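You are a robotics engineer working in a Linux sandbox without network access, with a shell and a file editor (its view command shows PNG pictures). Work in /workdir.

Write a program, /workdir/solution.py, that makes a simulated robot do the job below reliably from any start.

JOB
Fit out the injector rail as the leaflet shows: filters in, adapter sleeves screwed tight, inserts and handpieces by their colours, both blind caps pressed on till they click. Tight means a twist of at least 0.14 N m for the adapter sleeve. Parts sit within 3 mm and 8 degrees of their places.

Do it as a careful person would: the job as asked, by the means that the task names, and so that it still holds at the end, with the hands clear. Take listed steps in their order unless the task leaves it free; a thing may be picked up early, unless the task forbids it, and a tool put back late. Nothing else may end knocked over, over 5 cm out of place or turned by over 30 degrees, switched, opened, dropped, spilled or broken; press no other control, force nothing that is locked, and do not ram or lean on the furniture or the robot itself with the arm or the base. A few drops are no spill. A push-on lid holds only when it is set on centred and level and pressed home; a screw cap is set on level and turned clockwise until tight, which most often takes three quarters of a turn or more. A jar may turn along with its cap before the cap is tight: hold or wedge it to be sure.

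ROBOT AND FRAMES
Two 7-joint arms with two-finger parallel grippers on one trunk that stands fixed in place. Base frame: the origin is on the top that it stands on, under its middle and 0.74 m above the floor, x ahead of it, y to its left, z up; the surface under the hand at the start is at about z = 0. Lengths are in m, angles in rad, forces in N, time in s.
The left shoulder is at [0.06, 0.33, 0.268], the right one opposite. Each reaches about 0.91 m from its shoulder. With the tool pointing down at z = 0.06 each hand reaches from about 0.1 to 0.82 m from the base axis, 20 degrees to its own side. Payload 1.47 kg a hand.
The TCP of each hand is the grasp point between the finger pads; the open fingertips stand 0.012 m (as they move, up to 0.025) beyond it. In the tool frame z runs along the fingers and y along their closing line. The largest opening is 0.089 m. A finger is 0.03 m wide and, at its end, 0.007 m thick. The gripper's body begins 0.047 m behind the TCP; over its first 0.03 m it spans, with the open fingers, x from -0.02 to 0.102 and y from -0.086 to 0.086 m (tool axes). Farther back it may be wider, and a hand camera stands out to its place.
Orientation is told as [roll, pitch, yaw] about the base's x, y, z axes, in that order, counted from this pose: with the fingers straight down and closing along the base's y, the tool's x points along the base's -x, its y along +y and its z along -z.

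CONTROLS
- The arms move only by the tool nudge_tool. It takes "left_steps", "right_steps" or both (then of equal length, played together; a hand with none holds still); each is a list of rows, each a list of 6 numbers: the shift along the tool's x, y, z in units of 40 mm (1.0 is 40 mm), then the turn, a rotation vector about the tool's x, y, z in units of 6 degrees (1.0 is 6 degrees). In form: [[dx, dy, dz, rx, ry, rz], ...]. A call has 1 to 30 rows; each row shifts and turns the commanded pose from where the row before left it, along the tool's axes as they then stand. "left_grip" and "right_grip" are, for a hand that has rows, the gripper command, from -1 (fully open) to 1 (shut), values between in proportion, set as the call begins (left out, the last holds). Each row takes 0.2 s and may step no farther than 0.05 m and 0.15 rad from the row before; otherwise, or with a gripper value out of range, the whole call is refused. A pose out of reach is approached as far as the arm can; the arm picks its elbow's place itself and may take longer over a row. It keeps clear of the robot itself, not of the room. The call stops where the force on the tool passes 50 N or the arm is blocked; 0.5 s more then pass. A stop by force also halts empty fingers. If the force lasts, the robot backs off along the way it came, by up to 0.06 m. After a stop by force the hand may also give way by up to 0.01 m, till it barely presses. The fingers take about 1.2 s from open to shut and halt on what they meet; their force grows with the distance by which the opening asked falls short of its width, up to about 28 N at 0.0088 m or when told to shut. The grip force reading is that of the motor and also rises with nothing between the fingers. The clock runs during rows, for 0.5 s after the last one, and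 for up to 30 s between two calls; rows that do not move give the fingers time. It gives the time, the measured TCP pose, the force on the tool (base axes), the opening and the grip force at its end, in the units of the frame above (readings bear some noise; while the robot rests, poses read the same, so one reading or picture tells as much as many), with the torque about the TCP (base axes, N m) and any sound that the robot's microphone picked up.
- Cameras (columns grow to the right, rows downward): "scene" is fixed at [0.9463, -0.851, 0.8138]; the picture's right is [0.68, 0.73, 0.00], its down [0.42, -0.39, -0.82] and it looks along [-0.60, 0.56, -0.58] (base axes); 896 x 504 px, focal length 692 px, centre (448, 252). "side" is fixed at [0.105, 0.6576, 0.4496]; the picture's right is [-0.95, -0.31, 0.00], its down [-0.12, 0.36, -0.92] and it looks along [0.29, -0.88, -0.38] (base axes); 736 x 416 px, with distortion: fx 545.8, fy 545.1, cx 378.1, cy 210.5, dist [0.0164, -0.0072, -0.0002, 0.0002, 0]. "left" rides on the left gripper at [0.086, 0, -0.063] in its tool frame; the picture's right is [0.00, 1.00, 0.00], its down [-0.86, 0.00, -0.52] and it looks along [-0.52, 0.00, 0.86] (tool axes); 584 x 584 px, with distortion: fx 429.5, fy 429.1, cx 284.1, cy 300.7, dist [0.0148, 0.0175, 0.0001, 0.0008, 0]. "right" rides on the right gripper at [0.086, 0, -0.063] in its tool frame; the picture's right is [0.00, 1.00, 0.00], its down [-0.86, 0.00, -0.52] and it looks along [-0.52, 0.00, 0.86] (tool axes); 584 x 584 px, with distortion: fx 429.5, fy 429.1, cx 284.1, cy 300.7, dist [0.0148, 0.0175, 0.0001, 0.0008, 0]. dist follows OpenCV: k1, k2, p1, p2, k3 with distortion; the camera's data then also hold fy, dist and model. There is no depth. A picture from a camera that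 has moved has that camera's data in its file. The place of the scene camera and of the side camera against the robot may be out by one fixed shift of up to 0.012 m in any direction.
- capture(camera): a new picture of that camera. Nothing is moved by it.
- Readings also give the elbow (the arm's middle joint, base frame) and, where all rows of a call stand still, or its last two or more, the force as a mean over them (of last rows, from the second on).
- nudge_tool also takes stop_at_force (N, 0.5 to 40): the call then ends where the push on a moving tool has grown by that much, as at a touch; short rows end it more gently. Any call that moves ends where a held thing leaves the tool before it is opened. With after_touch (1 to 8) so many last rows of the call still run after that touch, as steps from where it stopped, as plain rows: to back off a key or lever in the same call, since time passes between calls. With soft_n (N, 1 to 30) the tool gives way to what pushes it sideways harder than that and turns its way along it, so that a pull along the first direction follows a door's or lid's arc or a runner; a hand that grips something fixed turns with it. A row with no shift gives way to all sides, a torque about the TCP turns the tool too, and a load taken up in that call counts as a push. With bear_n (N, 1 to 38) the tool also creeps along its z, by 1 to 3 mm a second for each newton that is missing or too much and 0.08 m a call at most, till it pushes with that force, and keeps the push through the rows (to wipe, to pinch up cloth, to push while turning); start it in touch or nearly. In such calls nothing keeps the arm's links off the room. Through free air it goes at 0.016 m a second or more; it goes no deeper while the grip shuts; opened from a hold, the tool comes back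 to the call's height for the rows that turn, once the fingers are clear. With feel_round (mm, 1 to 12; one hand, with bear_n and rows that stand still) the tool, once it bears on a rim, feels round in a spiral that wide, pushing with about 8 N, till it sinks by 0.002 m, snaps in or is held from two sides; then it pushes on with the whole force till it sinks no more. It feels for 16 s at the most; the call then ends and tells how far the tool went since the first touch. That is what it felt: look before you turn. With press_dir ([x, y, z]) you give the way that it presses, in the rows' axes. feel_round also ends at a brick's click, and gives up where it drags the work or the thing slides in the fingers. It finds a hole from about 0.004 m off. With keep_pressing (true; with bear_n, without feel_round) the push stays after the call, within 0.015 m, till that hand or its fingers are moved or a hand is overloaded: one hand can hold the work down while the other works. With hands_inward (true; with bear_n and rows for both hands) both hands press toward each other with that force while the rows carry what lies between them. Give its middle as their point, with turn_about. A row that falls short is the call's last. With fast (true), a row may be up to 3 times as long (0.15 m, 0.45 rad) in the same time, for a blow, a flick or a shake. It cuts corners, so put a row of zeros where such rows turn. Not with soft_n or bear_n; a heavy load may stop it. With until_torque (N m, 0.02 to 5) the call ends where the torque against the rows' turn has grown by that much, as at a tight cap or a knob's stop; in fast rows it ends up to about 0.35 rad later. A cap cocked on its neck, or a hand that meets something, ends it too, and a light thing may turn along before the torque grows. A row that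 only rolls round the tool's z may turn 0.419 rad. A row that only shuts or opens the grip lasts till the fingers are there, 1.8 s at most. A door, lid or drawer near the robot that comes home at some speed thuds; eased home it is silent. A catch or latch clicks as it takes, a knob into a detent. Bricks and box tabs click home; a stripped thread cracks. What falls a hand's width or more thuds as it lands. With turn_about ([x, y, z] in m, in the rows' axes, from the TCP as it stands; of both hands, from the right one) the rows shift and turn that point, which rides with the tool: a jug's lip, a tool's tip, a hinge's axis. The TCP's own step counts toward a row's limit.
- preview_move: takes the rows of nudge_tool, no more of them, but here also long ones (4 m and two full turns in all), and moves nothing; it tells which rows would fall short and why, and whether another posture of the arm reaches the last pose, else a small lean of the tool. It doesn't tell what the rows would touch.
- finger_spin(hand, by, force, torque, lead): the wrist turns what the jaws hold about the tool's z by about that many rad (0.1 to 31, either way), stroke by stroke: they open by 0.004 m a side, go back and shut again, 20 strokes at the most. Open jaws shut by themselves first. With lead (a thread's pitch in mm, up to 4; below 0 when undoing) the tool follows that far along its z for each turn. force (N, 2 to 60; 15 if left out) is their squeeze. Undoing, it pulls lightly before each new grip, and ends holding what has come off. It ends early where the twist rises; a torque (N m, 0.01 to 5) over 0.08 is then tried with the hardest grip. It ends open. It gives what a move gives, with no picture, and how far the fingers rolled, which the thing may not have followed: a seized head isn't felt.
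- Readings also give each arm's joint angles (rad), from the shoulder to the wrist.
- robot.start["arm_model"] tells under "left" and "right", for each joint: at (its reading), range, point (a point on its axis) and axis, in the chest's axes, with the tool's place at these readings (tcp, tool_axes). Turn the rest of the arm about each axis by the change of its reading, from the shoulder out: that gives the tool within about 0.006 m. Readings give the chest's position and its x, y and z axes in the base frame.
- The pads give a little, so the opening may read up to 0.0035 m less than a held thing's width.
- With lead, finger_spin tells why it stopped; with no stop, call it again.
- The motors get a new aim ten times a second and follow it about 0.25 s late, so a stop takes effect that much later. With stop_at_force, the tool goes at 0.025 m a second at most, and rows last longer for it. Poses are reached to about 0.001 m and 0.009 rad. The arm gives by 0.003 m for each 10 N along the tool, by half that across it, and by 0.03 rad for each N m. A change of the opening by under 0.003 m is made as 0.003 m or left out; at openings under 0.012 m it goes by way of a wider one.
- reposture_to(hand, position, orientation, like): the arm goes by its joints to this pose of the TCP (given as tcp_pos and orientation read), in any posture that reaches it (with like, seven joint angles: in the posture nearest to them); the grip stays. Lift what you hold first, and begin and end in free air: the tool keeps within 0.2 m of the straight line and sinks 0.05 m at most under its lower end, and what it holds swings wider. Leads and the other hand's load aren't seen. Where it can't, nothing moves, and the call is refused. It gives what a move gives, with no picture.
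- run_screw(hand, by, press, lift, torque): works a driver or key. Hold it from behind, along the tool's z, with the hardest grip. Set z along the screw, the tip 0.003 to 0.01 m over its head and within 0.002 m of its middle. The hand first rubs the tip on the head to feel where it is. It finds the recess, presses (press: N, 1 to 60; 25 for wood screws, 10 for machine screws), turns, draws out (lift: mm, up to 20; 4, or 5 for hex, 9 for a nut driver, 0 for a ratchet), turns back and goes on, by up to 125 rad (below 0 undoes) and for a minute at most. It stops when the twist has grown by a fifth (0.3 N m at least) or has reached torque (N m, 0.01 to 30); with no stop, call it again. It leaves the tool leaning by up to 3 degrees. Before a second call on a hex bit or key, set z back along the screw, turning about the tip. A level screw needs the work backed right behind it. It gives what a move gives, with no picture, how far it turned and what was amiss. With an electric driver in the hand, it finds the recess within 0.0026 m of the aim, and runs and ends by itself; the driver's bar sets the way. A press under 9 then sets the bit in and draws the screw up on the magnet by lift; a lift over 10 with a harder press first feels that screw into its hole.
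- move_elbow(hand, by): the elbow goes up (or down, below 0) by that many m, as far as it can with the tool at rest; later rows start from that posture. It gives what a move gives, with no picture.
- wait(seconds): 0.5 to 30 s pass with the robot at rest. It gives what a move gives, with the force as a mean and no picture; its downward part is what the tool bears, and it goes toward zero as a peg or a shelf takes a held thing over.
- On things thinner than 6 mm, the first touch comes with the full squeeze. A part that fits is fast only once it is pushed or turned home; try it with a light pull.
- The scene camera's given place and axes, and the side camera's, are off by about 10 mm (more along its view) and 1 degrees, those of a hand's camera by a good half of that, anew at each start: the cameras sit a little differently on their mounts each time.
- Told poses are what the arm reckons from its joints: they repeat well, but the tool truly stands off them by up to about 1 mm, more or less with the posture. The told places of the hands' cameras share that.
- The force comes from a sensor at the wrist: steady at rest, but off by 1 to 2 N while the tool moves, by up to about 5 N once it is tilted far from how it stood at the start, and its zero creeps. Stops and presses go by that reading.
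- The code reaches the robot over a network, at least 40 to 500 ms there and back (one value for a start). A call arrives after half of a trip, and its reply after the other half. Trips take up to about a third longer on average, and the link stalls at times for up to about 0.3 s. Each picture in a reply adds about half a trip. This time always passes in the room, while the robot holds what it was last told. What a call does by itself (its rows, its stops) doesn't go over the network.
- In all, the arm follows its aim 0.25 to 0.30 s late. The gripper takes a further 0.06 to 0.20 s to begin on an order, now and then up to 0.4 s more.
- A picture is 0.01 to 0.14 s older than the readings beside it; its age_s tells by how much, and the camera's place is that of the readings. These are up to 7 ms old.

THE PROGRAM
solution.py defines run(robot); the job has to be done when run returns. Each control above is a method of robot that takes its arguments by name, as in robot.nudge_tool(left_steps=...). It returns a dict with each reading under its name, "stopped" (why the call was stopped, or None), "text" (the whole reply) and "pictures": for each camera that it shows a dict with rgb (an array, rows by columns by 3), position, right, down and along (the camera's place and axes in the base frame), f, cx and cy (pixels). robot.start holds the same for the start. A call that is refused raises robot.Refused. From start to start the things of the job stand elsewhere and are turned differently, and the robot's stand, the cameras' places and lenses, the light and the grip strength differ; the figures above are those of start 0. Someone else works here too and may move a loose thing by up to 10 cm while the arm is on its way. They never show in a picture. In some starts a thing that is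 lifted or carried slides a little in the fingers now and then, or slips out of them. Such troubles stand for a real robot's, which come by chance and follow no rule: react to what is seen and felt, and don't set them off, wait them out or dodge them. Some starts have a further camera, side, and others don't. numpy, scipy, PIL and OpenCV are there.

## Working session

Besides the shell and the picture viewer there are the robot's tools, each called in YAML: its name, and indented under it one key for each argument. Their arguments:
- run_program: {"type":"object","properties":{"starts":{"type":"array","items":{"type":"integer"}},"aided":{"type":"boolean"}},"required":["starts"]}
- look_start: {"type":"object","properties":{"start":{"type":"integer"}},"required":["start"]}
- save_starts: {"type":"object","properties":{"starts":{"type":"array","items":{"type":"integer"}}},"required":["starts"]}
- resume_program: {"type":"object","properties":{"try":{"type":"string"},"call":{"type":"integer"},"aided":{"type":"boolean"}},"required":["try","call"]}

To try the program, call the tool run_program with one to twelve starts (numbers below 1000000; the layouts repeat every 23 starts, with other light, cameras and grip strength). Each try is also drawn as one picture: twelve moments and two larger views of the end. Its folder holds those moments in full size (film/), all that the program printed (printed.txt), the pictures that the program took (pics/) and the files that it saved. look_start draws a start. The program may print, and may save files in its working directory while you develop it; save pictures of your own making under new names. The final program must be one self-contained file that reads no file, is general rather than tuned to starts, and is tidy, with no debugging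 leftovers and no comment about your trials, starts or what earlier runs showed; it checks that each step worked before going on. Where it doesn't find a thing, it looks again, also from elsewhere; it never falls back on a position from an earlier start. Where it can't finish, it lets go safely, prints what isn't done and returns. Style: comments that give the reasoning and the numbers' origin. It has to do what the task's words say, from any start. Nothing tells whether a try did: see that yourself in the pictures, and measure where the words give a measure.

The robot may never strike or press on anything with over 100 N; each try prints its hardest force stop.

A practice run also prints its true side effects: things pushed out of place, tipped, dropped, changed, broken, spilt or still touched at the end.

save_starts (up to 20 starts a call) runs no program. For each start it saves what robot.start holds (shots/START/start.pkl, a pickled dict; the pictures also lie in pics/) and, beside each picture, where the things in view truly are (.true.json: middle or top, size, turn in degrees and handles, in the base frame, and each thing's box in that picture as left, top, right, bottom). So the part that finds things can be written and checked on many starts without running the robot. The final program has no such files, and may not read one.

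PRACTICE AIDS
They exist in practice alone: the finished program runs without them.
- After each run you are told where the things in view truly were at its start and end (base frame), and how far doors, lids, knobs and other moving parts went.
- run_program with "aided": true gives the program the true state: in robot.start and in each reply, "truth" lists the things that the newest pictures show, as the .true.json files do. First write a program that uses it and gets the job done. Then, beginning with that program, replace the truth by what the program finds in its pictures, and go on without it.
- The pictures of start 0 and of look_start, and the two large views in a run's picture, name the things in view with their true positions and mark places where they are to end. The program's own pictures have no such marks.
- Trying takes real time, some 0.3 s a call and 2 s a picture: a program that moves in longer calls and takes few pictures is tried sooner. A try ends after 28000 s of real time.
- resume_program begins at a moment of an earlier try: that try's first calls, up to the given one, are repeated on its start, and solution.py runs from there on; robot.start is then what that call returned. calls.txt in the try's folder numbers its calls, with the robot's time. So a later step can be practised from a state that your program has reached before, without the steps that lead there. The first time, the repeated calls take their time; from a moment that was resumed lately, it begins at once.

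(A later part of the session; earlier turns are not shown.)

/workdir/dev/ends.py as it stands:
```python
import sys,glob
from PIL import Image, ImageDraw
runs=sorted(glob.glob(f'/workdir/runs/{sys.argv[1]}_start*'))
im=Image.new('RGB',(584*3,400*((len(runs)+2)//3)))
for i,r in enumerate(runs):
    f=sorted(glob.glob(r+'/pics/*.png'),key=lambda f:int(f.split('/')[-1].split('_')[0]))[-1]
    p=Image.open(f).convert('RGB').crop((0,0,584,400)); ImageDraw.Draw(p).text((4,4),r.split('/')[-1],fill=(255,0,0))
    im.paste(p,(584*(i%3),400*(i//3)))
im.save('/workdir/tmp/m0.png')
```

View /workdir/tmp/m0.png

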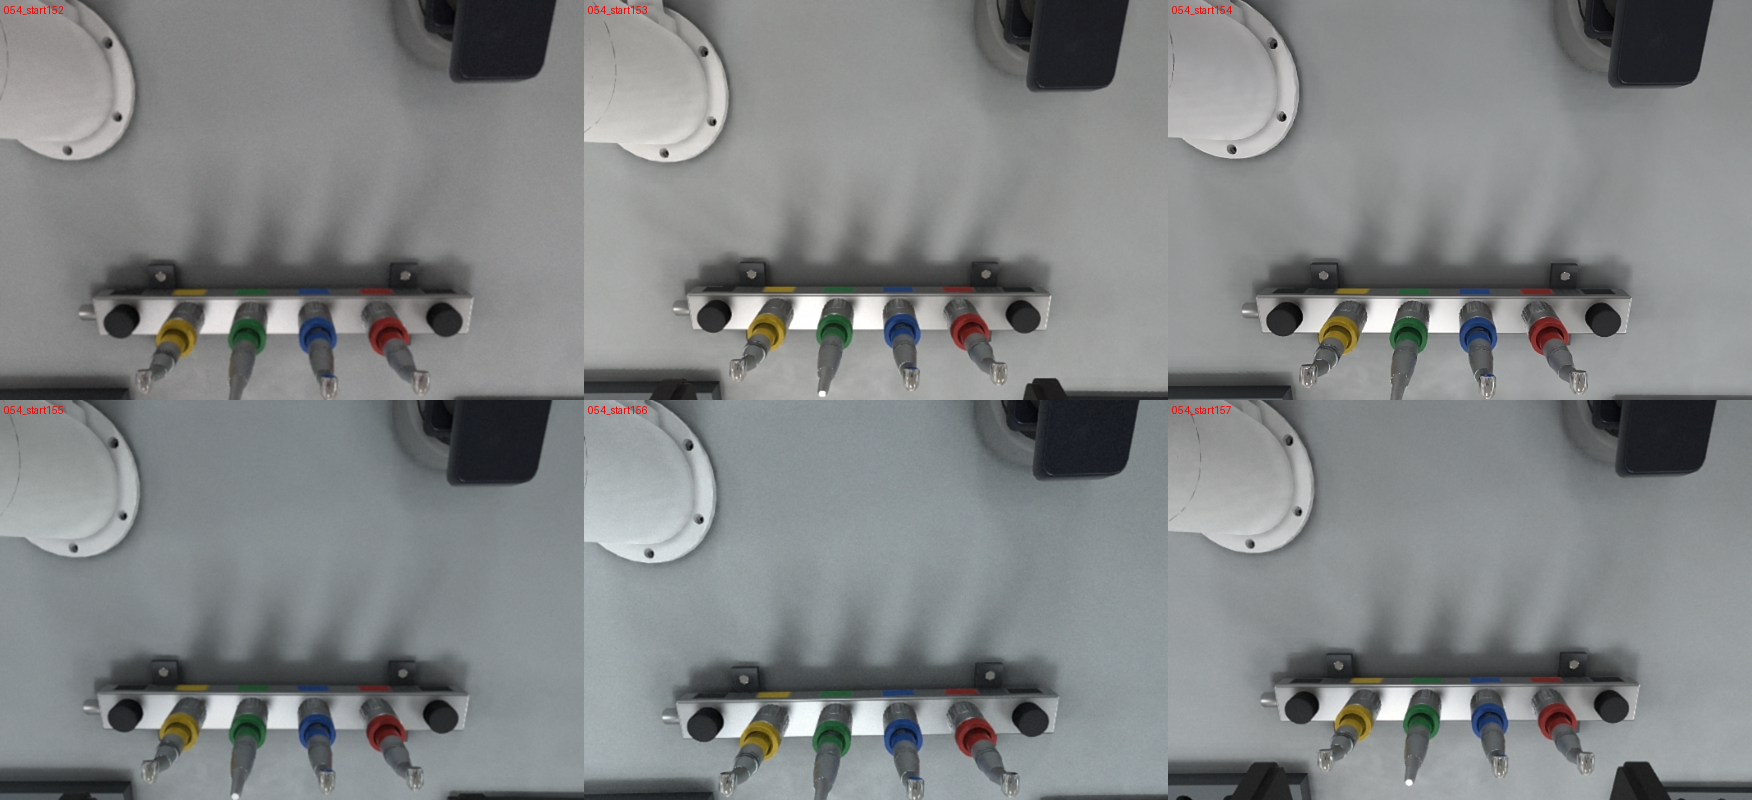

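View /workdir/runs/054_start156/film.png

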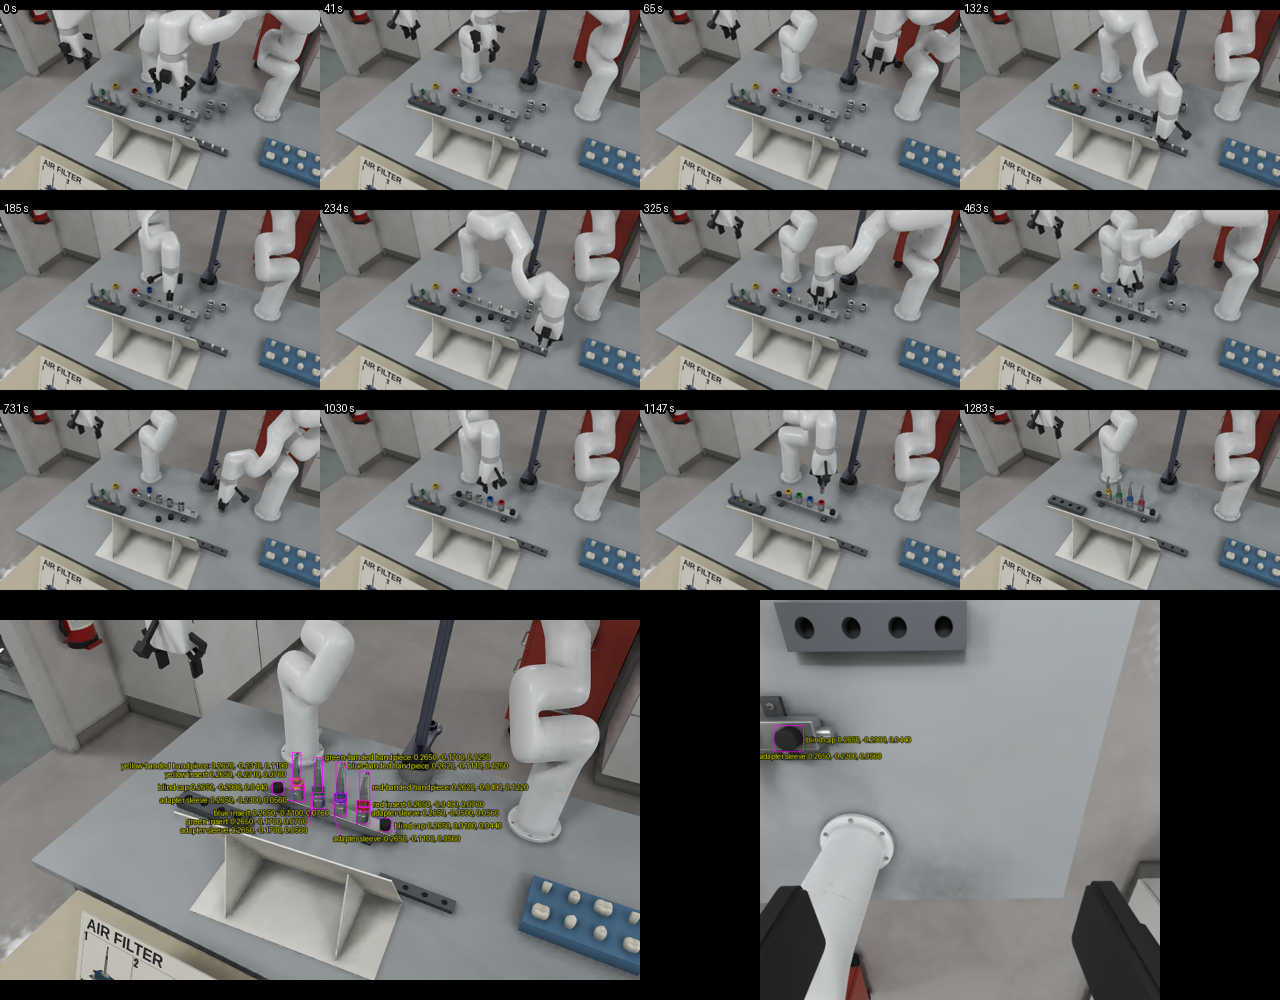

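run_program:
  starts: [158,159,161,162,163,164,165,166,167,168,169]

```text
start 158: the program ran to its end; ended at 1413 s after 566 calls; force stops 0; side effects: none; picture: runs/055_start158/film.png
truly, at the start (base frame, m): ceramic filter middle [0.395, 0.201, 0.016], turned -90.0 degrees; red insert middle [0.311, -0.383, 0.013], turned -72.0 degrees; red-banded handpiece middle [0.382, -0.389, 0.063], turned -180.0 degrees; ceramic filter middle [0.396, 0.157, 0.016], turned -78.0 degrees; blue insert middle [0.202, -0.329, 0.013], turned -83.0 degrees; blue-banded handpiece middle [0.382, -0.493, 0.066], turned -180.0 degrees; ceramic filter middle [0.395, 0.113, 0.016], turned -90.0 degrees; green insert middle [0.223, -0.4, 0.013], turned -106.0 degrees; green-banded handpiece middle [0.385, -0.337, 0.066], turned -180.0 degrees; ceramic filter middle [0.395, 0.069, 0.016], turned -90.0 degrees; yellow insert middle [0.166, -0.453, 0.013], turned -74.0 degrees; yellow-banded handpiece middle [0.382, -0.441, 0.06], turned -180.0 degrees; adapter sleeve middle [0.154, 0.114, 0.022], turned -115.0 degrees; adapter sleeve middle [0.269, 0.166, 0.022], turned -108.0 degrees; adapter sleeve middle [0.199, 0.037, 0.022], turned -117.0 degrees; adapter sleeve middle [0.336, 0.168, 0.022], turned -108.0 degrees
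truly, at the end (base frame, m): red insert middle [0.265, -0.049, 0.076], turned -114.0 degrees; red-banded handpiece middle [0.261, -0.049, 0.122], turned -180.0 degrees; blue insert middle [0.264, -0.11, 0.076], turned -44.0 degrees; blue-banded handpiece middle [0.261, -0.11, 0.125], turned 178.0 degrees; green insert middle [0.265, -0.17, 0.076], turned -106.0 degrees; green-banded handpiece middle [0.264, -0.17, 0.125], turned 180.0 degrees; ceramic filter middle [0.265, -0.109, 0.046], turned -90.0 degrees; yellow insert middle [0.264, -0.23, 0.076], turned 24.0 degrees; yellow-banded handpiece middle [0.261, -0.229, 0.119], turned 180.0 degrees; adapter sleeve middle [0.265, -0.11, 0.056], turned -126.0 degrees; adapter sleeve middle [0.265, -0.17, 0.056], turned -136.0 degrees; adapter sleeve middle [0.265, -0.05, 0.056], turned -106.0 degrees; adapter sleeve middle [0.265, -0.23, 0.056], turned 85.0 degrees; blind cap middle [0.265, 0.01, 0.044], turned -115.0 degrees; blind cap middle [0.265, -0.29, 0.044], turned -51.0 degrees; molar tooth middle [0.287, 0.496, 0.031], turned -90.0 degrees
sleeve: it slipped out of the fingers
sleeve: the fingers met something on the way down
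sleeve: it does not lie as it seemed to from afar

start 159: the program ran to its end; ended at 1283 s after 518 calls; force stops 0; side effects: none; picture: runs/055_start159/film.png
truly, at the start (base frame, m): ceramic filter middle [0.395, 0.201, 0.016], turned -90.0 degrees; red insert middle [0.369, -0.264, 0.013], turned -75.0 degrees; red-banded handpiece middle [0.382, -0.389, 0.063], turned -180.0 degrees; ceramic filter middle [0.395, 0.157, 0.016], turned -90.0 degrees; blue insert middle [0.309, -0.355, 0.013], turned -57.0 degrees; blue-banded handpiece middle [0.382, -0.493, 0.066], turned -180.0 degrees; ceramic filter middle [0.395, 0.113, 0.016], turned -90.0 degrees; green insert middle [0.303, -0.428, 0.013], turned -94.0 degrees; green-banded handpiece middle [0.385, -0.337, 0.066], turned -180.0 degrees; ceramic filter middle [0.395, 0.069, 0.016], turned -90.0 degrees; yellow insert middle [0.184, -0.34, 0.013], turned -79.0 degrees; yellow-banded handpiece middle [0.382, -0.441, 0.06], turned -180.0 degrees; adapter sleeve middle [0.37, 0.013, 0.022], turned -56.0 degrees; adapter sleeve middle [0.247, 0.146, 0.022], turned -101.0 degrees; adapter sleeve middle [0.24, 0.078, 0.022], turned -80.0 degrees; adapter sleeve middle [0.312, 0.219, 0.022], turned -73.0 degrees
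truly, at the end (base frame, m): ceramic filter middle [0.265, -0.23, 0.046], turned -90.0 degrees; red insert middle [0.265, -0.049, 0.076], turned -74.0 degrees; red-banded handpiece middle [0.263, -0.049, 0.122], turned -180.0 degrees; ceramic filter middle [0.266, -0.17, 0.046], turned -90.0 degrees; blue insert middle [0.265, -0.11, 0.076], turned -57.0 degrees; blue-banded handpiece middle [0.262, -0.109, 0.125], turned -180.0 degrees; ceramic filter middle [0.265, -0.049, 0.046], turned -90.0 degrees; green insert middle [0.265, -0.17, 0.076], turned -153.0 degrees; green-banded handpiece middle [0.265, -0.17, 0.125], turned -180.0 degrees; ceramic filter middle [0.266, -0.11, 0.046], turned -90.0 degrees; yellow insert middle [0.266, -0.23, 0.076], turned -4.0 degrees; yellow-banded handpiece middle [0.262, -0.23, 0.119], turned -177.0 degrees; adapter sleeve middle [0.265, -0.05, 0.056], turned -53.0 degrees; adapter sleeve middle [0.265, -0.23, 0.056], turned -94.0 degrees; adapter sleeve middle [0.265, -0.11, 0.056], turned -72.0 degrees; adapter sleeve middle [0.265, -0.17, 0.056], turned -73.0 degrees
sleeve: it is not where it was

start 161: the program ran to its end; ended at 1643 s after 644 calls; force stops 0; side effects: none; picture: runs/055_start161/film.png
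truly, at the start (base frame, m): ceramic filter middle [0.395, 0.201, 0.016], turned -90.0 degrees; red insert middle [0.183, -0.343, 0.013], turned -77.0 degrees; red-banded handpiece middle [0.382, -0.389, 0.063], turned -180.0 degrees; ceramic filter middle [0.395, 0.157, 0.016], turned -90.0 degrees; blue insert middle [0.192, -0.426, 0.013], turned -68.0 degrees; blue-banded handpiece middle [0.382, -0.493, 0.066], turned 180.0 degrees; ceramic filter middle [0.395, 0.113, 0.016], turned -90.0 degrees; green insert middle [0.194, -0.481, 0.013], turned -95.0 degrees; green-banded handpiece middle [0.385, -0.337, 0.066], turned -180.0 degrees; ceramic filter middle [0.395, 0.069, 0.016], turned -90.0 degrees; yellow insert middle [0.272, -0.473, 0.013], turned -80.0 degrees; yellow-banded handpiece middle [0.382, -0.441, 0.06], turned -180.0 degrees; adapter sleeve middle [0.259, 0.065, 0.022], turned -127.0 degrees; adapter sleeve middle [0.197, 0.113, 0.022], turned -116.0 degrees; adapter sleeve middle [0.184, 0.025, 0.022], turned -63.0 degrees; adapter sleeve middle [0.338, 0.093, 0.022], turned -74.0 degrees
truly, at the end (base frame, m): ceramic filter middle [0.265, -0.229, 0.046], turned -90.0 degrees; red insert middle [0.265, -0.05, 0.076], turned -73.0 degrees; red-banded handpiece middle [0.261, -0.051, 0.122], turned -168.0 degrees; ceramic filter middle [0.265, -0.17, 0.046], turned -90.0 degrees; blue insert middle [0.265, -0.11, 0.076], turned -75.0 degrees; blue-banded handpiece middle [0.262, -0.111, 0.125], turned 180.0 degrees; ceramic filter middle [0.265, -0.109, 0.046], turned -90.0 degrees; green insert middle [0.265, -0.17, 0.076], turned -95.0 degrees; green-banded handpiece middle [0.265, -0.17, 0.125], turned 180.0 degrees; ceramic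 filter middle [0.265, -0.05, 0.046], turned -90.0 degrees; yellow insert middle [0.265, -0.23, 0.076], turned -89.0 degrees; yellow-banded handpiece middle [0.261, -0.231, 0.119], turned 179.0 degrees; adapter sleeve middle [0.265, -0.23, 0.056], turned -119.0 degrees; adapter sleeve middle [0.265, -0.17, 0.056], turned -56.0 degrees; adapter sleeve middle [0.265, -0.11, 0.056], turned -63.0 degrees; adapter sleeve middle [0.265, -0.05, 0.056], turned -73.0 degrees
cap: it is not where it was
cap: the right arm did not get through: stopped in row 1 (right hand): the held thing left the tool; the commanded pose is now the measured one
cap: the fingers did not close on it
cap: the right arm did not get through: stopped in row 1 (right hand): the held thing left the tool; the commanded pose is now the measured one
green insert: it slipped out of the fingers

start 162: the program ran to its end; ended at 1499 s after 571 calls; force stops 0; side effects: none; picture: runs/055_start162/film.png
truly, at the start (base frame, m): ceramic filter middle [0.395, 0.201, 0.016], turned -90.0 degrees; red insert middle [0.298, -0.383, 0.013], turned -117.0 degrees; red-banded handpiece middle [0.382, -0.389, 0.063], turned -180.0 degrees; ceramic filter middle [0.395, 0.157, 0.016], turned -90.0 degrees; blue insert middle [0.184, -0.349, 0.013], turned -123.0 degrees; blue-banded handpiece middle [0.382, -0.493, 0.066], turned -180.0 degrees; ceramic filter middle [0.395, 0.113, 0.016], turned -90.0 degrees; green insert middle [0.305, -0.491, 0.013], turned -115.0 degrees; green-banded handpiece middle [0.385, -0.337, 0.066], turned -180.0 degrees; ceramic filter middle [0.395, 0.069, 0.016], turned -90.0 degrees; yellow insert middle [0.154, -0.418, 0.013], turned -67.0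 degrees; yellow-banded handpiece middle [0.382, -0.441, 0.06], turned -180.0 degrees; adapter sleeve middle [0.236, 0.11, 0.022], turned -53.0 degrees; adapter sleeve middle [0.145, 0.153, 0.022], turned -105.0 degrees; adapter sleeve middle [0.327, 0.036, 0.022], turned -75.0 degrees; adapter sleeve middle [0.316, 0.189, 0.022], turned -117.0 degrees
truly, at the end (base frame, m): ceramic filter middle [0.266, -0.229, 0.046], turned -90.0 degrees; red insert middle [0.265, -0.05, 0.076], turned -156.0 degrees; red-banded handpiece middle [0.262, -0.05, 0.122], turned -180.0 degrees; ceramic filter middle [0.265, -0.169, 0.046], turned -90.0 degrees; blue insert middle [0.265, -0.11, 0.076], turned -158.0 degrees; blue-banded handpiece middle [0.261, -0.11, 0.125], turned -180.0 degrees; ceramic filter middle [0.265, -0.109, 0.046], turned -90.0 degrees; green insert middle [0.265, -0.17, 0.076], turned -134.0 degrees; green-banded handpiece middle [0.264, -0.17, 0.125], turned 180.0 degrees; ceramic filter middle [0.265, -0.05, 0.046], turned -90.0 degrees; yellow insert middle [0.265, -0.23, 0.076], turned 33.0 degrees; yellow-banded handpiece middle [0.262, -0.231, 0.119], turned 180.0 degrees; adapter sleeve middle [0.265, -0.17, 0.056], turned -80.0 degrees; adapter sleeve middle [0.265, -0.23, 0.056], turned 25.0 degrees; adapter sleeve middle [0.265, -0.05, 0.056], turned -74.0 degrees; adapter sleeve middle [0.265, -0.11, 0.056], turned -135.0 degrees
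sleeve: the right arm can't reach all of the way
sleeve: the right arm can't reach all of the way
sleeve: it slipped out of the fingers
sleeve: the left arm refused: it found no way there; nothing moved

start 163: the program ran to its end; ended at 1428 s after 506 calls; force stops 0; side effects: none; picture: runs/055_start163/film.png
truly, at the start (base frame, m): ceramic filter middle [0.395, 0.201, 0.016], turned -90.0 degrees; red insert middle [0.315, -0.398, 0.013], turned -108.0 degrees; red-banded handpiece middle [0.382, -0.389, 0.063], turned -180.0 degrees; ceramic filter middle [0.395, 0.157, 0.016], turned -90.0 degrees; blue insert middle [0.259, -0.394, 0.013], turned -107.0 degrees; blue-banded handpiece middle [0.382, -0.493, 0.066], turned -180.0 degrees; ceramic filter middle [0.395, 0.113, 0.016], turned -90.0 degrees; green insert middle [0.3, -0.507, 0.013], turned -99.0 degrees; green-banded handpiece middle [0.385, -0.337, 0.066], turned -180.0 degrees; ceramic filter middle [0.395, 0.069, 0.016], turned -90.0 degrees; yellow insert middle [0.169, -0.427, 0.013], turned -54.0 degrees; yellow-banded handpiece middle [0.382, -0.441, 0.06], turned -180.0 degrees; adapter sleeve middle [0.172, 0.012, 0.022], turned -56.0 degrees; adapter sleeve middle [0.243, 0.102, 0.022], turned -92.0 degrees; adapter sleeve middle [0.338, 0.008, 0.022], turned -80.0 degrees; adapter sleeve middle [0.316, 0.098, 0.022], turned -89.0 degrees
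truly, at the end (base frame, m): ceramic filter middle [0.266, -0.23, 0.046], turned -90.0 degrees; red insert middle [0.265, -0.05, 0.076], turned -110.0 degrees; red-banded handpiece middle [0.262, -0.05, 0.122], turned -178.0 degrees; ceramic filter middle [0.265, -0.171, 0.046], turned -90.0 degrees; blue insert middle [0.265, -0.11, 0.076], turned -85.0 degrees; blue-banded handpiece middle [0.262, -0.111, 0.125], turned -180.0 degrees; ceramic filter middle [0.265, -0.05, 0.046], turned -90.0 degrees; green insert middle [0.265, -0.17, 0.076], turned -140.0 degrees; green-banded handpiece middle [0.265, -0.17, 0.125], turned -180.0 degrees; ceramic filter middle [0.265, -0.111, 0.046], turned -90.0 degrees; yellow insert middle [0.265, -0.23, 0.076], turned 45.0 degrees; yellow-banded handpiece middle [0.262, -0.231, 0.119], turned 180.0 degrees; adapter sleeve middle [0.265, -0.17, 0.056], turned -50.0 degrees; adapter sleeve middle [0.265, -0.23, 0.056], turned -80.0 degrees; adapter sleeve middle [0.265, -0.11, 0.056], turned -73.0 degrees; adapter sleeve middle [0.265, -0.05, 0.056], turned -80.0 degrees
sleeve: the fingers did not close on it
sleeve: things have been moved

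start 164: the program ran to its end; ended at 1223 s after 506 calls; force stops 0; side effects: none; picture: runs/055_start164/film.png
truly, at the start (base frame, m): ceramic filter middle [0.395, 0.201, 0.016], turned -90.0 degrees; red insert middle [0.299, -0.383, 0.013], turned -89.0 degrees; red-banded handpiece middle [0.382, -0.389, 0.063], turned -180.0 degrees; ceramic filter middle [0.395, 0.157, 0.016], turned -90.0 degrees; blue insert middle [0.233, -0.336, 0.013], turned -114.0 degrees; blue-banded handpiece middle [0.382, -0.493, 0.066], turned -180.0 degrees; ceramic filter middle [0.395, 0.113, 0.016], turned -90.0 degrees; green insert middle [0.2, -0.396, 0.013], turned -80.0 degrees; green-banded handpiece middle [0.385, -0.337, 0.066], turned -180.0 degrees; ceramic filter middle [0.395, 0.069, 0.016], turned -90.0 degrees; yellow insert middle [0.24, -0.485, 0.013], turned -51.0 degrees; yellow-banded handpiece middle [0.382, -0.441, 0.06], turned -180.0 degrees; adapter sleeve middle [0.185, 0.144, 0.022], turned -96.0 degrees; adapter sleeve middle [0.247, 0.107, 0.022], turned -82.0 degrees; adapter sleeve middle [0.355, -0.011, 0.022], turned -78.0 degrees; adapter sleeve middle [0.313, 0.213, 0.022], turned -73.0 degrees
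truly, at the end (base frame, m): red insert middle [0.266, -0.05, 0.076], turned -130.0 degrees; red-banded handpiece middle [0.263, -0.05, 0.122], turned -180.0 degrees; blue insert middle [0.265, -0.11, 0.076], turned -69.0 degrees; blue-banded handpiece middle [0.262, -0.109, 0.125], turned -178.0 degrees; ceramic filter middle [0.265, -0.109, 0.046], turned -90.0 degrees; green insert middle [0.265, -0.17, 0.076], turned 3.0 degrees; green-banded handpiece middle [0.265, -0.17, 0.125], turned -177.0 degrees; ceramic filter middle [0.265, -0.049, 0.046], turned -90.0 degrees; yellow insert middle [0.265, -0.23, 0.076], turned -49.0 degrees; yellow-banded handpiece middle [0.262, -0.23, 0.119], turned 180.0 degrees; adapter sleeve middle [0.265, -0.23, 0.056], turned -52.0 degrees; adapter sleeve middle [0.265, -0.11, 0.056], turned -99.0 degrees; adapter sleeve middle [0.265, -0.05, 0.056], turned -70.0 degrees; adapter sleeve middle [0.265, -0.17, 0.056], turned -112.0 degrees; blind cap middle [0.265, -0.29, 0.044], turned -30.0 degrees; blind cap middle [0.265, 0.01, 0.044], turned -96.0 degrees

start 165: the program ran to its end; ended at 1202 s after 501 calls; force stops 0; side effects: none; picture: runs/055_start165/film.png
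truly, at the start (base frame, m): ceramic filter middle [0.395, 0.201, 0.016], turned -90.0 degrees; red insert middle [0.186, -0.361, 0.013], turned -86.0 degrees; red-banded handpiece middle [0.382, -0.389, 0.063], turned -180.0 degrees; ceramic filter middle [0.395, 0.157, 0.016], turned -90.0 degrees; blue insert middle [0.304, -0.317, 0.013], turned -119.0 degrees; blue-banded handpiece middle [0.382, -0.493, 0.066], turned 180.0 degrees; ceramic filter middle [0.395, 0.113, 0.016], turned -90.0 degrees; green insert middle [0.252, -0.395, 0.013], turned -116.0 degrees; green-banded handpiece middle [0.385, -0.337, 0.066], turned -180.0 degrees; ceramic filter middle [0.395, 0.069, 0.016], turned -90.0 degrees; yellow insert middle [0.286, -0.5, 0.013], turned -60.0 degrees; yellow-banded handpiece middle [0.382, -0.441, 0.06], turned -180.0 degrees; adapter sleeve middle [0.165, 0.039, 0.022], turned -81.0 degrees; adapter sleeve middle [0.223, 0.105, 0.022], turned -65.0 degrees; adapter sleeve middle [0.317, 0.115, 0.022], turned -62.0 degrees; adapter sleeve middle [0.312, 0.057, 0.022], turned -64.0 degrees
truly, at the end (base frame, m): ceramic filter middle [0.265, -0.23, 0.046], turned -90.0 degrees; red insert middle [0.265, -0.051, 0.076], turned -86.0 degrees; red-banded handpiece middle [0.262, -0.051, 0.122], turned -180.0 degrees; ceramic filter middle [0.265, -0.17, 0.046], turned -90.0 degrees; blue insert middle [0.265, -0.11, 0.076], turned -138.0 degrees; blue-banded handpiece middle [0.263, -0.11, 0.125], turned 180.0 degrees; ceramic filter middle [0.265, -0.11, 0.046], turned -90.0 degrees; green insert middle [0.265, -0.17, 0.076], turned -119.0 degrees; green-banded handpiece middle [0.264, -0.17, 0.125], turned 180.0 degrees; ceramic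 filter middle [0.265, -0.05, 0.046], turned -90.0 degrees; yellow insert middle [0.265, -0.23, 0.076], turned -55.0 degrees; yellow-banded handpiece middle [0.262, -0.231, 0.119], turned 180.0 degrees; adapter sleeve middle [0.265, -0.17, 0.056], turned -81.0 degrees; adapter sleeve middle [0.265, -0.23, 0.056], turned -85.0 degrees; adapter sleeve middle [0.265, -0.05, 0.056], turned -59.0 degrees; adapter sleeve middle [0.265, -0.11, 0.056], turned -57.0 degrees

start 166: the program ran to its end; ended at 1545 s after 572 calls; force stops 0; side effects: none; picture: runs/055_start166/film.png
truly, at the start (base frame, m): ceramic filter middle [0.395, 0.201, 0.016], turned -90.0 degrees; red insert middle [0.195, -0.329, 0.013], turned -99.0 degrees; red-banded handpiece middle [0.382, -0.389, 0.063], turned -180.0 degrees; ceramic filter middle [0.395, 0.157, 0.016], turned -90.0 degrees; blue insert middle [0.258, -0.364, 0.013], turned -99.0 degrees; blue-banded handpiece middle [0.382, -0.493, 0.066], turned -180.0 degrees; ceramic filter middle [0.395, 0.113, 0.016], turned -90.0 degrees; green insert middle [0.302, -0.465, 0.013], turned -121.0 degrees; green-banded handpiece middle [0.385, -0.337, 0.066], turned -180.0 degrees; ceramic filter middle [0.395, 0.069, 0.016], turned -90.0 degrees; yellow insert middle [0.135, -0.402, 0.013], turned -129.0 degrees; yellow-banded handpiece middle [0.382, -0.441, 0.06], turned -180.0 degrees; adapter sleeve middle [0.239, 0.079, 0.022], turned -80.0 degrees; adapter sleeve middle [0.145, 0.05, 0.022], turned -106.0 degrees; adapter sleeve middle [0.324, 0.07, 0.022], turned -101.0 degrees; adapter sleeve middle [0.325, 0.141, 0.022], turned -102.0 degrees
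truly, at the end (base frame, m): ceramic filter middle [0.265, -0.23, 0.046], turned -90.0 degrees; red insert middle [0.264, -0.05, 0.076], turned -102.0 degrees; red-banded handpiece middle [0.261, -0.049, 0.122], turned -180.0 degrees; ceramic filter middle [0.265, -0.049, 0.046], turned -89.0 degrees; blue insert middle [0.265, -0.11, 0.076], turned -57.0 degrees; blue-banded handpiece middle [0.261, -0.11, 0.125], turned 180.0 degrees; ceramic filter middle [0.266, -0.17, 0.046], turned -90.0 degrees; green insert middle [0.264, -0.17, 0.076], turned -121.0 degrees; green-banded handpiece middle [0.264, -0.169, 0.125], turned -180.0 degrees; ceramic filter middle [0.265, -0.11, 0.046], turned -90.0 degrees; yellow insert middle [0.266, -0.23, 0.076], turned -136.0 degrees; yellow-banded handpiece middle [0.263, -0.23, 0.119], turned 180.0 degrees; adapter sleeve middle [0.265, -0.17, 0.056], turned -76.0 degrees; adapter sleeve middle [0.265, -0.23, 0.056], turned -105.0 degrees; adapter sleeve middle [0.265, -0.11, 0.056], turned -80.0 degrees; adapter sleeve middle [0.265, -0.05, 0.056], turned -95.0 degrees
sleeve: it is not where it was
red handpiece: it does not lie as it seemed to from afar

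start 167: the program ran to its end; ended at 1409 s after 541 calls; force stops 0; side effects: none; picture: runs/055_start167/film.png
truly, at the start (base frame, m): ceramic filter middle [0.395, 0.201, 0.016], turned -90.0 degrees; red insert middle [0.22, -0.338, 0.013], turned -82.0 degrees; red-banded handpiece middle [0.382, -0.389, 0.063], turned -180.0 degrees; ceramic filter middle [0.395, 0.157, 0.016], turned -90.0 degrees; blue insert middle [0.221, -0.398, 0.013], turned -95.0 degrees; blue-banded handpiece middle [0.382, -0.493, 0.066], turned 180.0 degrees; ceramic filter middle [0.395, 0.113, 0.016], turned -90.0 degrees; green insert middle [0.309, -0.359, 0.013], turned -96.0 degrees; green-banded handpiece middle [0.385, -0.337, 0.066], turned -180.0 degrees; ceramic filter middle [0.395, 0.069, 0.016], turned -90.0 degrees; yellow insert middle [0.312, -0.491, 0.013], turned -93.0 degrees; yellow-banded handpiece middle [0.382, -0.441, 0.06], turned -180.0 degrees; adapter sleeve middle [0.142, 0.062, 0.022], turned -98.0 degrees; adapter sleeve middle [0.209, 0.057, 0.022], turned -105.0 degrees; adapter sleeve middle [0.379, -0.002, 0.022], turned -89.0 degrees; adapter sleeve middle [0.296, 0.131, 0.022], turned -111.0 degrees
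truly, at the end (base frame, m): ceramic filter middle [0.265, -0.229, 0.046], turned -91.0 degrees; red insert middle [0.265, -0.05, 0.076], turned -85.0 degrees; red-banded handpiece middle [0.262, -0.051, 0.122], turned 180.0 degrees; ceramic filter middle [0.265, -0.169, 0.046], turned -90.0 degrees; blue insert middle [0.266, -0.11, 0.076], turned -119.0 degrees; blue-banded handpiece middle [0.263, -0.109, 0.125], turned 180.0 degrees; ceramic filter middle [0.266, -0.11, 0.046], turned -87.0 degrees; green insert middle [0.265, -0.17, 0.076], turned -95.0 degrees; green-banded handpiece middle [0.264, -0.169, 0.125], turned 180.0 degrees; ceramic filter middle [0.265, -0.049, 0.046], turned -90.0 degrees; yellow insert middle [0.265, -0.23, 0.076], turned -115.0 degrees; yellow-banded handpiece middle [0.261, -0.23, 0.119], turned 180.0 degrees; adapter sleeve middle [0.265, -0.17, 0.056], turned -96.0 degrees; adapter sleeve middle [0.265, -0.05, 0.056], turned -104.0 degrees; adapter sleeve middle [0.265, -0.11, 0.056], turned -89.0 degrees; adapter sleeve middle [0.265, -0.23, 0.056], turned 133.0 degrees
sleeve: it slipped out of the fingers

start 168: the program ran to its end; ended at 1206 s after 500 calls; force stops 0; side effects: none; picture: runs/055_start168/film.png
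truly, at the start (base frame, m): ceramic filter middle [0.395, 0.201, 0.016], turned -90.0 degrees; red insert middle [0.307, -0.4, 0.013], turned -111.0 degrees; red-banded handpiece middle [0.382, -0.389, 0.063], turned -180.0 degrees; ceramic filter middle [0.395, 0.156, 0.016], turned -79.0 degrees; blue insert middle [0.183, -0.381, 0.013], turned -99.0 degrees; blue-banded handpiece middle [0.382, -0.493, 0.066], turned -180.0 degrees; ceramic filter middle [0.395, 0.113, 0.016], turned -90.0 degrees; green insert middle [0.317, -0.46, 0.013], turned -111.0 degrees; green-banded handpiece middle [0.385, -0.337, 0.066], turned -180.0 degrees; ceramic filter middle [0.395, 0.069, 0.016], turned -90.0 degrees; yellow insert middle [0.16, -0.466, 0.013], turned -109.0 degrees; yellow-banded handpiece middle [0.382, -0.441, 0.06], turned -180.0 degrees; adapter sleeve middle [0.153, 0.021, 0.022], turned -85.0 degrees; adapter sleeve middle [0.207, 0.143, 0.022], turned -116.0 degrees; adapter sleeve middle [0.25, 0.058, 0.022], turned -71.0 degrees; adapter sleeve middle [0.326, 0.075, 0.022], turned -82.0 degrees
truly, at the end (base frame, m): ceramic filter middle [0.265, -0.229, 0.046], turned -90.0 degrees; red insert middle [0.265, -0.049, 0.076], turned -156.0 degrees; red-banded handpiece middle [0.262, -0.05, 0.122], turned 180.0 degrees; ceramic filter middle [0.265, -0.17, 0.046], turned -79.0 degrees; blue insert middle [0.265, -0.11, 0.076], turned -120.0 degrees; blue-banded handpiece middle [0.262, -0.11, 0.125], turned -180.0 degrees; ceramic filter middle [0.265, -0.109, 0.046], turned -94.0 degrees; green insert middle [0.265, -0.17, 0.076], turned -148.0 degrees; green-banded handpiece middle [0.265, -0.169, 0.125], turned 180.0 degrees; ceramic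 filter middle [0.266, -0.049, 0.046], turned -90.0 degrees; yellow insert middle [0.265, -0.23, 0.076], turned -110.0 degrees; yellow-banded handpiece middle [0.262, -0.23, 0.119], turned 180.0 degrees; adapter sleeve middle [0.265, -0.11, 0.056], turned -86.0 degrees; adapter sleeve middle [0.265, -0.23, 0.056], turned -90.0 degrees; adapter sleeve middle [0.265, -0.17, 0.056], turned -64.0 degrees; adapter sleeve middle [0.265, -0.05, 0.056], turned -74.0 degrees

start 169: the program ran to its end; ended at 1193 s after 503 calls; force stops 0; side effects: none; picture: runs/055_start169/film.png
truly, at the start (base frame, m): ceramic filter middle [0.395, 0.201, 0.016], turned -90.0 degrees; red insert middle [0.187, -0.379, 0.013], turned -59.0 degrees; red-banded handpiece middle [0.382, -0.389, 0.063], turned -180.0 degrees; ceramic filter middle [0.395, 0.157, 0.016], turned -90.0 degrees; blue insert middle [0.26, -0.395, 0.013], turned -71.0 degrees; blue-banded handpiece middle [0.382, -0.493, 0.066], turned -180.0 degrees; ceramic filter middle [0.395, 0.113, 0.016], turned -90.0 degrees; green insert middle [0.312, -0.473, 0.013], turned -75.0 degrees; green-banded handpiece middle [0.385, -0.337, 0.066], turned -180.0 degrees; ceramic filter middle [0.395, 0.069, 0.016], turned -90.0 degrees; yellow insert middle [0.146, -0.484, 0.013], turned -128.0 degrees; yellow-banded handpiece middle [0.382, -0.441, 0.06], turned -180.0 degrees; adapter sleeve middle [0.353, -0.019, 0.022], turned -58.0 degrees; adapter sleeve middle [0.142, 0.114, 0.022], turned -67.0 degrees; adapter sleeve middle [0.236, 0.159, 0.022], turned -92.0 degrees; adapter sleeve middle [0.3, 0.209, 0.022], turned -60.0 degrees
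truly, at the end (base frame, m): ceramic filter middle [0.266, -0.23, 0.046], turned -90.0 degrees; red insert middle [0.265, -0.05, 0.076], turned -57.0 degrees; red-banded handpiece middle [0.261, -0.05, 0.122], turned -180.0 degrees; ceramic filter middle [0.265, -0.17, 0.046], turned -90.0 degrees; blue insert middle [0.265, -0.11, 0.076], turned -55.0 degrees; blue-banded handpiece middle [0.262, -0.11, 0.125], turned 180.0 degrees; ceramic filter middle [0.265, -0.11, 0.046], turned -90.0 degrees; green insert middle [0.265, -0.169, 0.076], turned -18.0 degrees; green-banded handpiece middle [0.264, -0.169, 0.125], turned -179.0 degrees; ceramic filter middle [0.265, -0.049, 0.046], turned -90.0 degrees; yellow insert middle [0.265, -0.23, 0.076], turned -127.0 degrees; yellow-banded handpiece middle [0.262, -0.231, 0.119], turned 180.0 degrees; adapter sleeve middle [0.265, -0.05, 0.056], turned -59.0 degrees; adapter sleeve middle [0.265, -0.11, 0.056], turned -67.0 degrees; adapter sleeve middle [0.265, -0.17, 0.056], turned -130.0 degrees; adapter sleeve middle [0.265, -0.23, 0.056], turned -76.0 degrees
sleeve: it is not where it was
```

```bash
cd /workdir; md5sum solution.py tmp/final_053.py; python3 dev/ends.py 055; grep -i "not done\|stopped, with" runs/055_*/printed.txt; grep -c spin runs/055_*/calls.txt; cat dev/replay.py; tail -75 runs/055_start161/calls.txt | tr '\n' ';'; ls runs/055_start161/pics/*.png | sort -t/ -k4 -n | tail -22
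```

```text
c06aa3d79bec93fbf9757701f18b95b7  solution.py
c06aa3d79bec93fbf9757701f18b95b7  tmp/final_053.py
runs/055_start158/calls.txt:8
runs/055_start159/calls.txt:8
runs/055_start161/calls.txt:8
runs/055_start162/calls.txt:8
runs/055_start163/calls.txt:8
runs/055_start164/calls.txt:8
runs/055_start165/calls.txt:8
runs/055_start166/calls.txt:8
runs/055_start167/calls.txt:8
runs/055_start168/calls.txt:8
runs/055_start169/calls.txt:8
"""Rebuilds the survey of a run that has no log, from its pictures."""
from t28 import *
import pickle
def picfiles(run): return sorted(f[:-4] for f in glob.glob(f"/workdir/runs/{run}/pics/*.png") if "/000_" not in f)
class Fake:
    class Refused(Exception): pass
    def __init__(s,run):
        s.start=load(f'/workdir/shots/{int(run.split("start")[1])%23}/start.pkl'); s.r={k:v for k,v in s.start.items() if k!='pictures'}
        s.files=[f for f in picfiles(run)]
    def capture(s,camera):
        f=s.files.pop(0); assert camera in f,(camera,f); return {'pictures':{camera:pic(f)}}
    def reposture_to(s,hand,position,orientation,like):
        s.r[hand+'_tcp_pos']=position; s.r[hand+'_orientation']=orientation; return s.r
    def nudge_tool(s,**k):
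        for h in ('left','right'):
            if h+'_grip' in k: s.r[h+'_width']=(1-k[h+'_grip'])*WIDEST/2
        return s.r
def replay(run,n):
    J=Job(Fake(run)); B=J.bench
    for a in J.arms[::-1]: a.park()
    J.survey_rail(); J.survey_parts()
    middle=list(enumerate(J.colours,start=1))
    J.steps=[(k,"",p) for k in (FILTER,SLEEVE) for p,_ in middle]+[(CAP,"",0),(CAP,"",5)]+[(k,c,p) for k in (INSERT,HANDPIECE) for p,c in middle]
    for k,c,p in J.steps[:n]:
        if B.waiting(k,c): B.loose.remove(B.waiting(k,c)[0])
        B.fitted.append(B.seated(J.arms[0],k,c,p))
    P=lambda ps:[(p.kind.name,p.colour,p.pose.copy(),p.score) for p in ps]
    snap=dict(loose=P(B.loose),fitted=P(B.fitted),holders=B.holders,boards=B.boards,clearings=B.clearings,ports={a.side:p.copy() for a,p in B.ports.items()})
    pickle.dump(dict(views=[],snaps={n:snap},rail=B.rail,mounts={a.side:a.mount for a in J.arms},offsets={a.side:np.median(a.offsets,0) for a in J.arms}),open(f'/workdir/runs/{run}/log.pkl','wb'))
def view_of(run,num,width=WIDEST):
    G=load(f'/workdir/runs/{run}/log.pkl'); f=[f for f in picfiles(run) if f'/{num:03d}_' in f][0]; side='left' if 'left' in f else 'right'; p=pic(f)
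    turn=Rotation.from_matrix(np.c_[p["right"],p["down"],p["along"]]@CAMERA[:3,:3].T)
    v=View(p,frame(p['position']-turn.apply(G['offsets'][side]),turn.as_rotvec()),width,G['mounts'][side]); v.n=num; return v
if __name__=='__main__': replay(sys.argv[1],int(sys.argv[2]))
570 1510.9 s preview_move;571 1511.7 s nudge_tool;572 1513.0 s nudge_tool;573 1514.1 s nudge_tool;574 1514.2 s capture;575 1520.3 s nudge_tool;576 1521.8 s nudge_tool;577 1522.8 s nudge_tool;578 1528.8 s nudge_tool;579 1529.0 s capture;580 1530.1 s nudge_tool;581 1534.1 s nudge_tool;582 1535.6 s nudge_tool;583 1535.7 s capture;584 1536.8 s nudge_tool;585 1541.9 s nudge_tool;586 1543.7 s nudge_tool;587 1545.4 s nudge_tool;588 1547.0 s nudge_tool;589 1547.2 s capture;590 1548.9 s nudge_tool;591 1551.1 s reposture_to;592 1551.2 s capture;593 1552.7 s preview_move;594 1554.3 s nudge_tool;595 1555.5 s nudge_tool;596 1556.6 s nudge_tool;597 1556.7 s capture;598 1562.8 s nudge_tool;599 1564.4 s nudge_tool;600 1565.5 s nudge_tool;601 1571.1 s nudge_tool;602 1571.2 s capture;603 1572.4 s nudge_tool;604 1576.4 s nudge_tool;605 1577.9 s nudge_tool;606 1578.0 s capture;607 1579.2 s nudge_tool;608 1584.2 s nudge_tool;609 1586.1 s nudge_tool;610 1587.7 s nudge_tool;611 1589.4 s nudge_tool;612 1589.5 s capture;613 1591.1 s nudge_tool;614 1593.5 s reposture_to;615 1593.7 s capture;616 1594.9 s preview_move;617 1596.6 s nudge_tool;618 1597.8 s nudge_tool;619 1598.9 s nudge_tool;620 1599.0 s capture;621 1605.1 s nudge_tool;622 1606.5 s nudge_tool;623 1607.6 s nudge_tool;624 1613.3 s nudge_tool;625 1613.4 s capture;626 1614.5 s nudge_tool;627 1618.4 s nudge_tool;628 1619.8 s nudge_tool;629 1620.0 s capture;630 1621.1 s nudge_tool;631 1626.1 s nudge_tool;632 1627.9 s nudge_tool;633 1629.6 s nudge_tool;634 1631.3 s nudge_tool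;635 1631.4 s capture;636 1632.8 s nudge_tool;637 1636.8 s reposture_to;638 1638.5 s nudge_tool;639 1638.6 s capture;640 1638.9 s capture;641 1639.2 s capture;642 1639.5 s capture;643 1639.8 s capture;644 1642.8 s reposture_to;runs/055_start161/pics/611_right.png
runs/055_start161/pics/619_right.png
runs/055_start161/pics/622_right.png
runs/055_start161/pics/627_right.png
runs/055_start161/pics/632_right.png
runs/055_start161/pics/636_right.png
runs/055_start161/pics/642_right.png
runs/055_start161/pics/645_right.png
runs/055_start161/pics/650_right.png
runs/055_start161/pics/656_right.png
runs/055_start161/pics/660_right.png
runs/055_start161/pics/666_right.png
runs/055_start161/pics/669_right.png
runs/055_start161/pics/674_right.png
runs/055_start161/pics/679_right.png
runs/055_start161/pics/683_right.png
runs/055_start161/pics/689_right.png
runs/055_start161/pics/693_right.png
runs/055_start161/pics/694_right.png
runs/055_start161/pics/695_right.png
runs/055_start161/pics/696_right.png
runs/055_start161/pics/697_right.png
```

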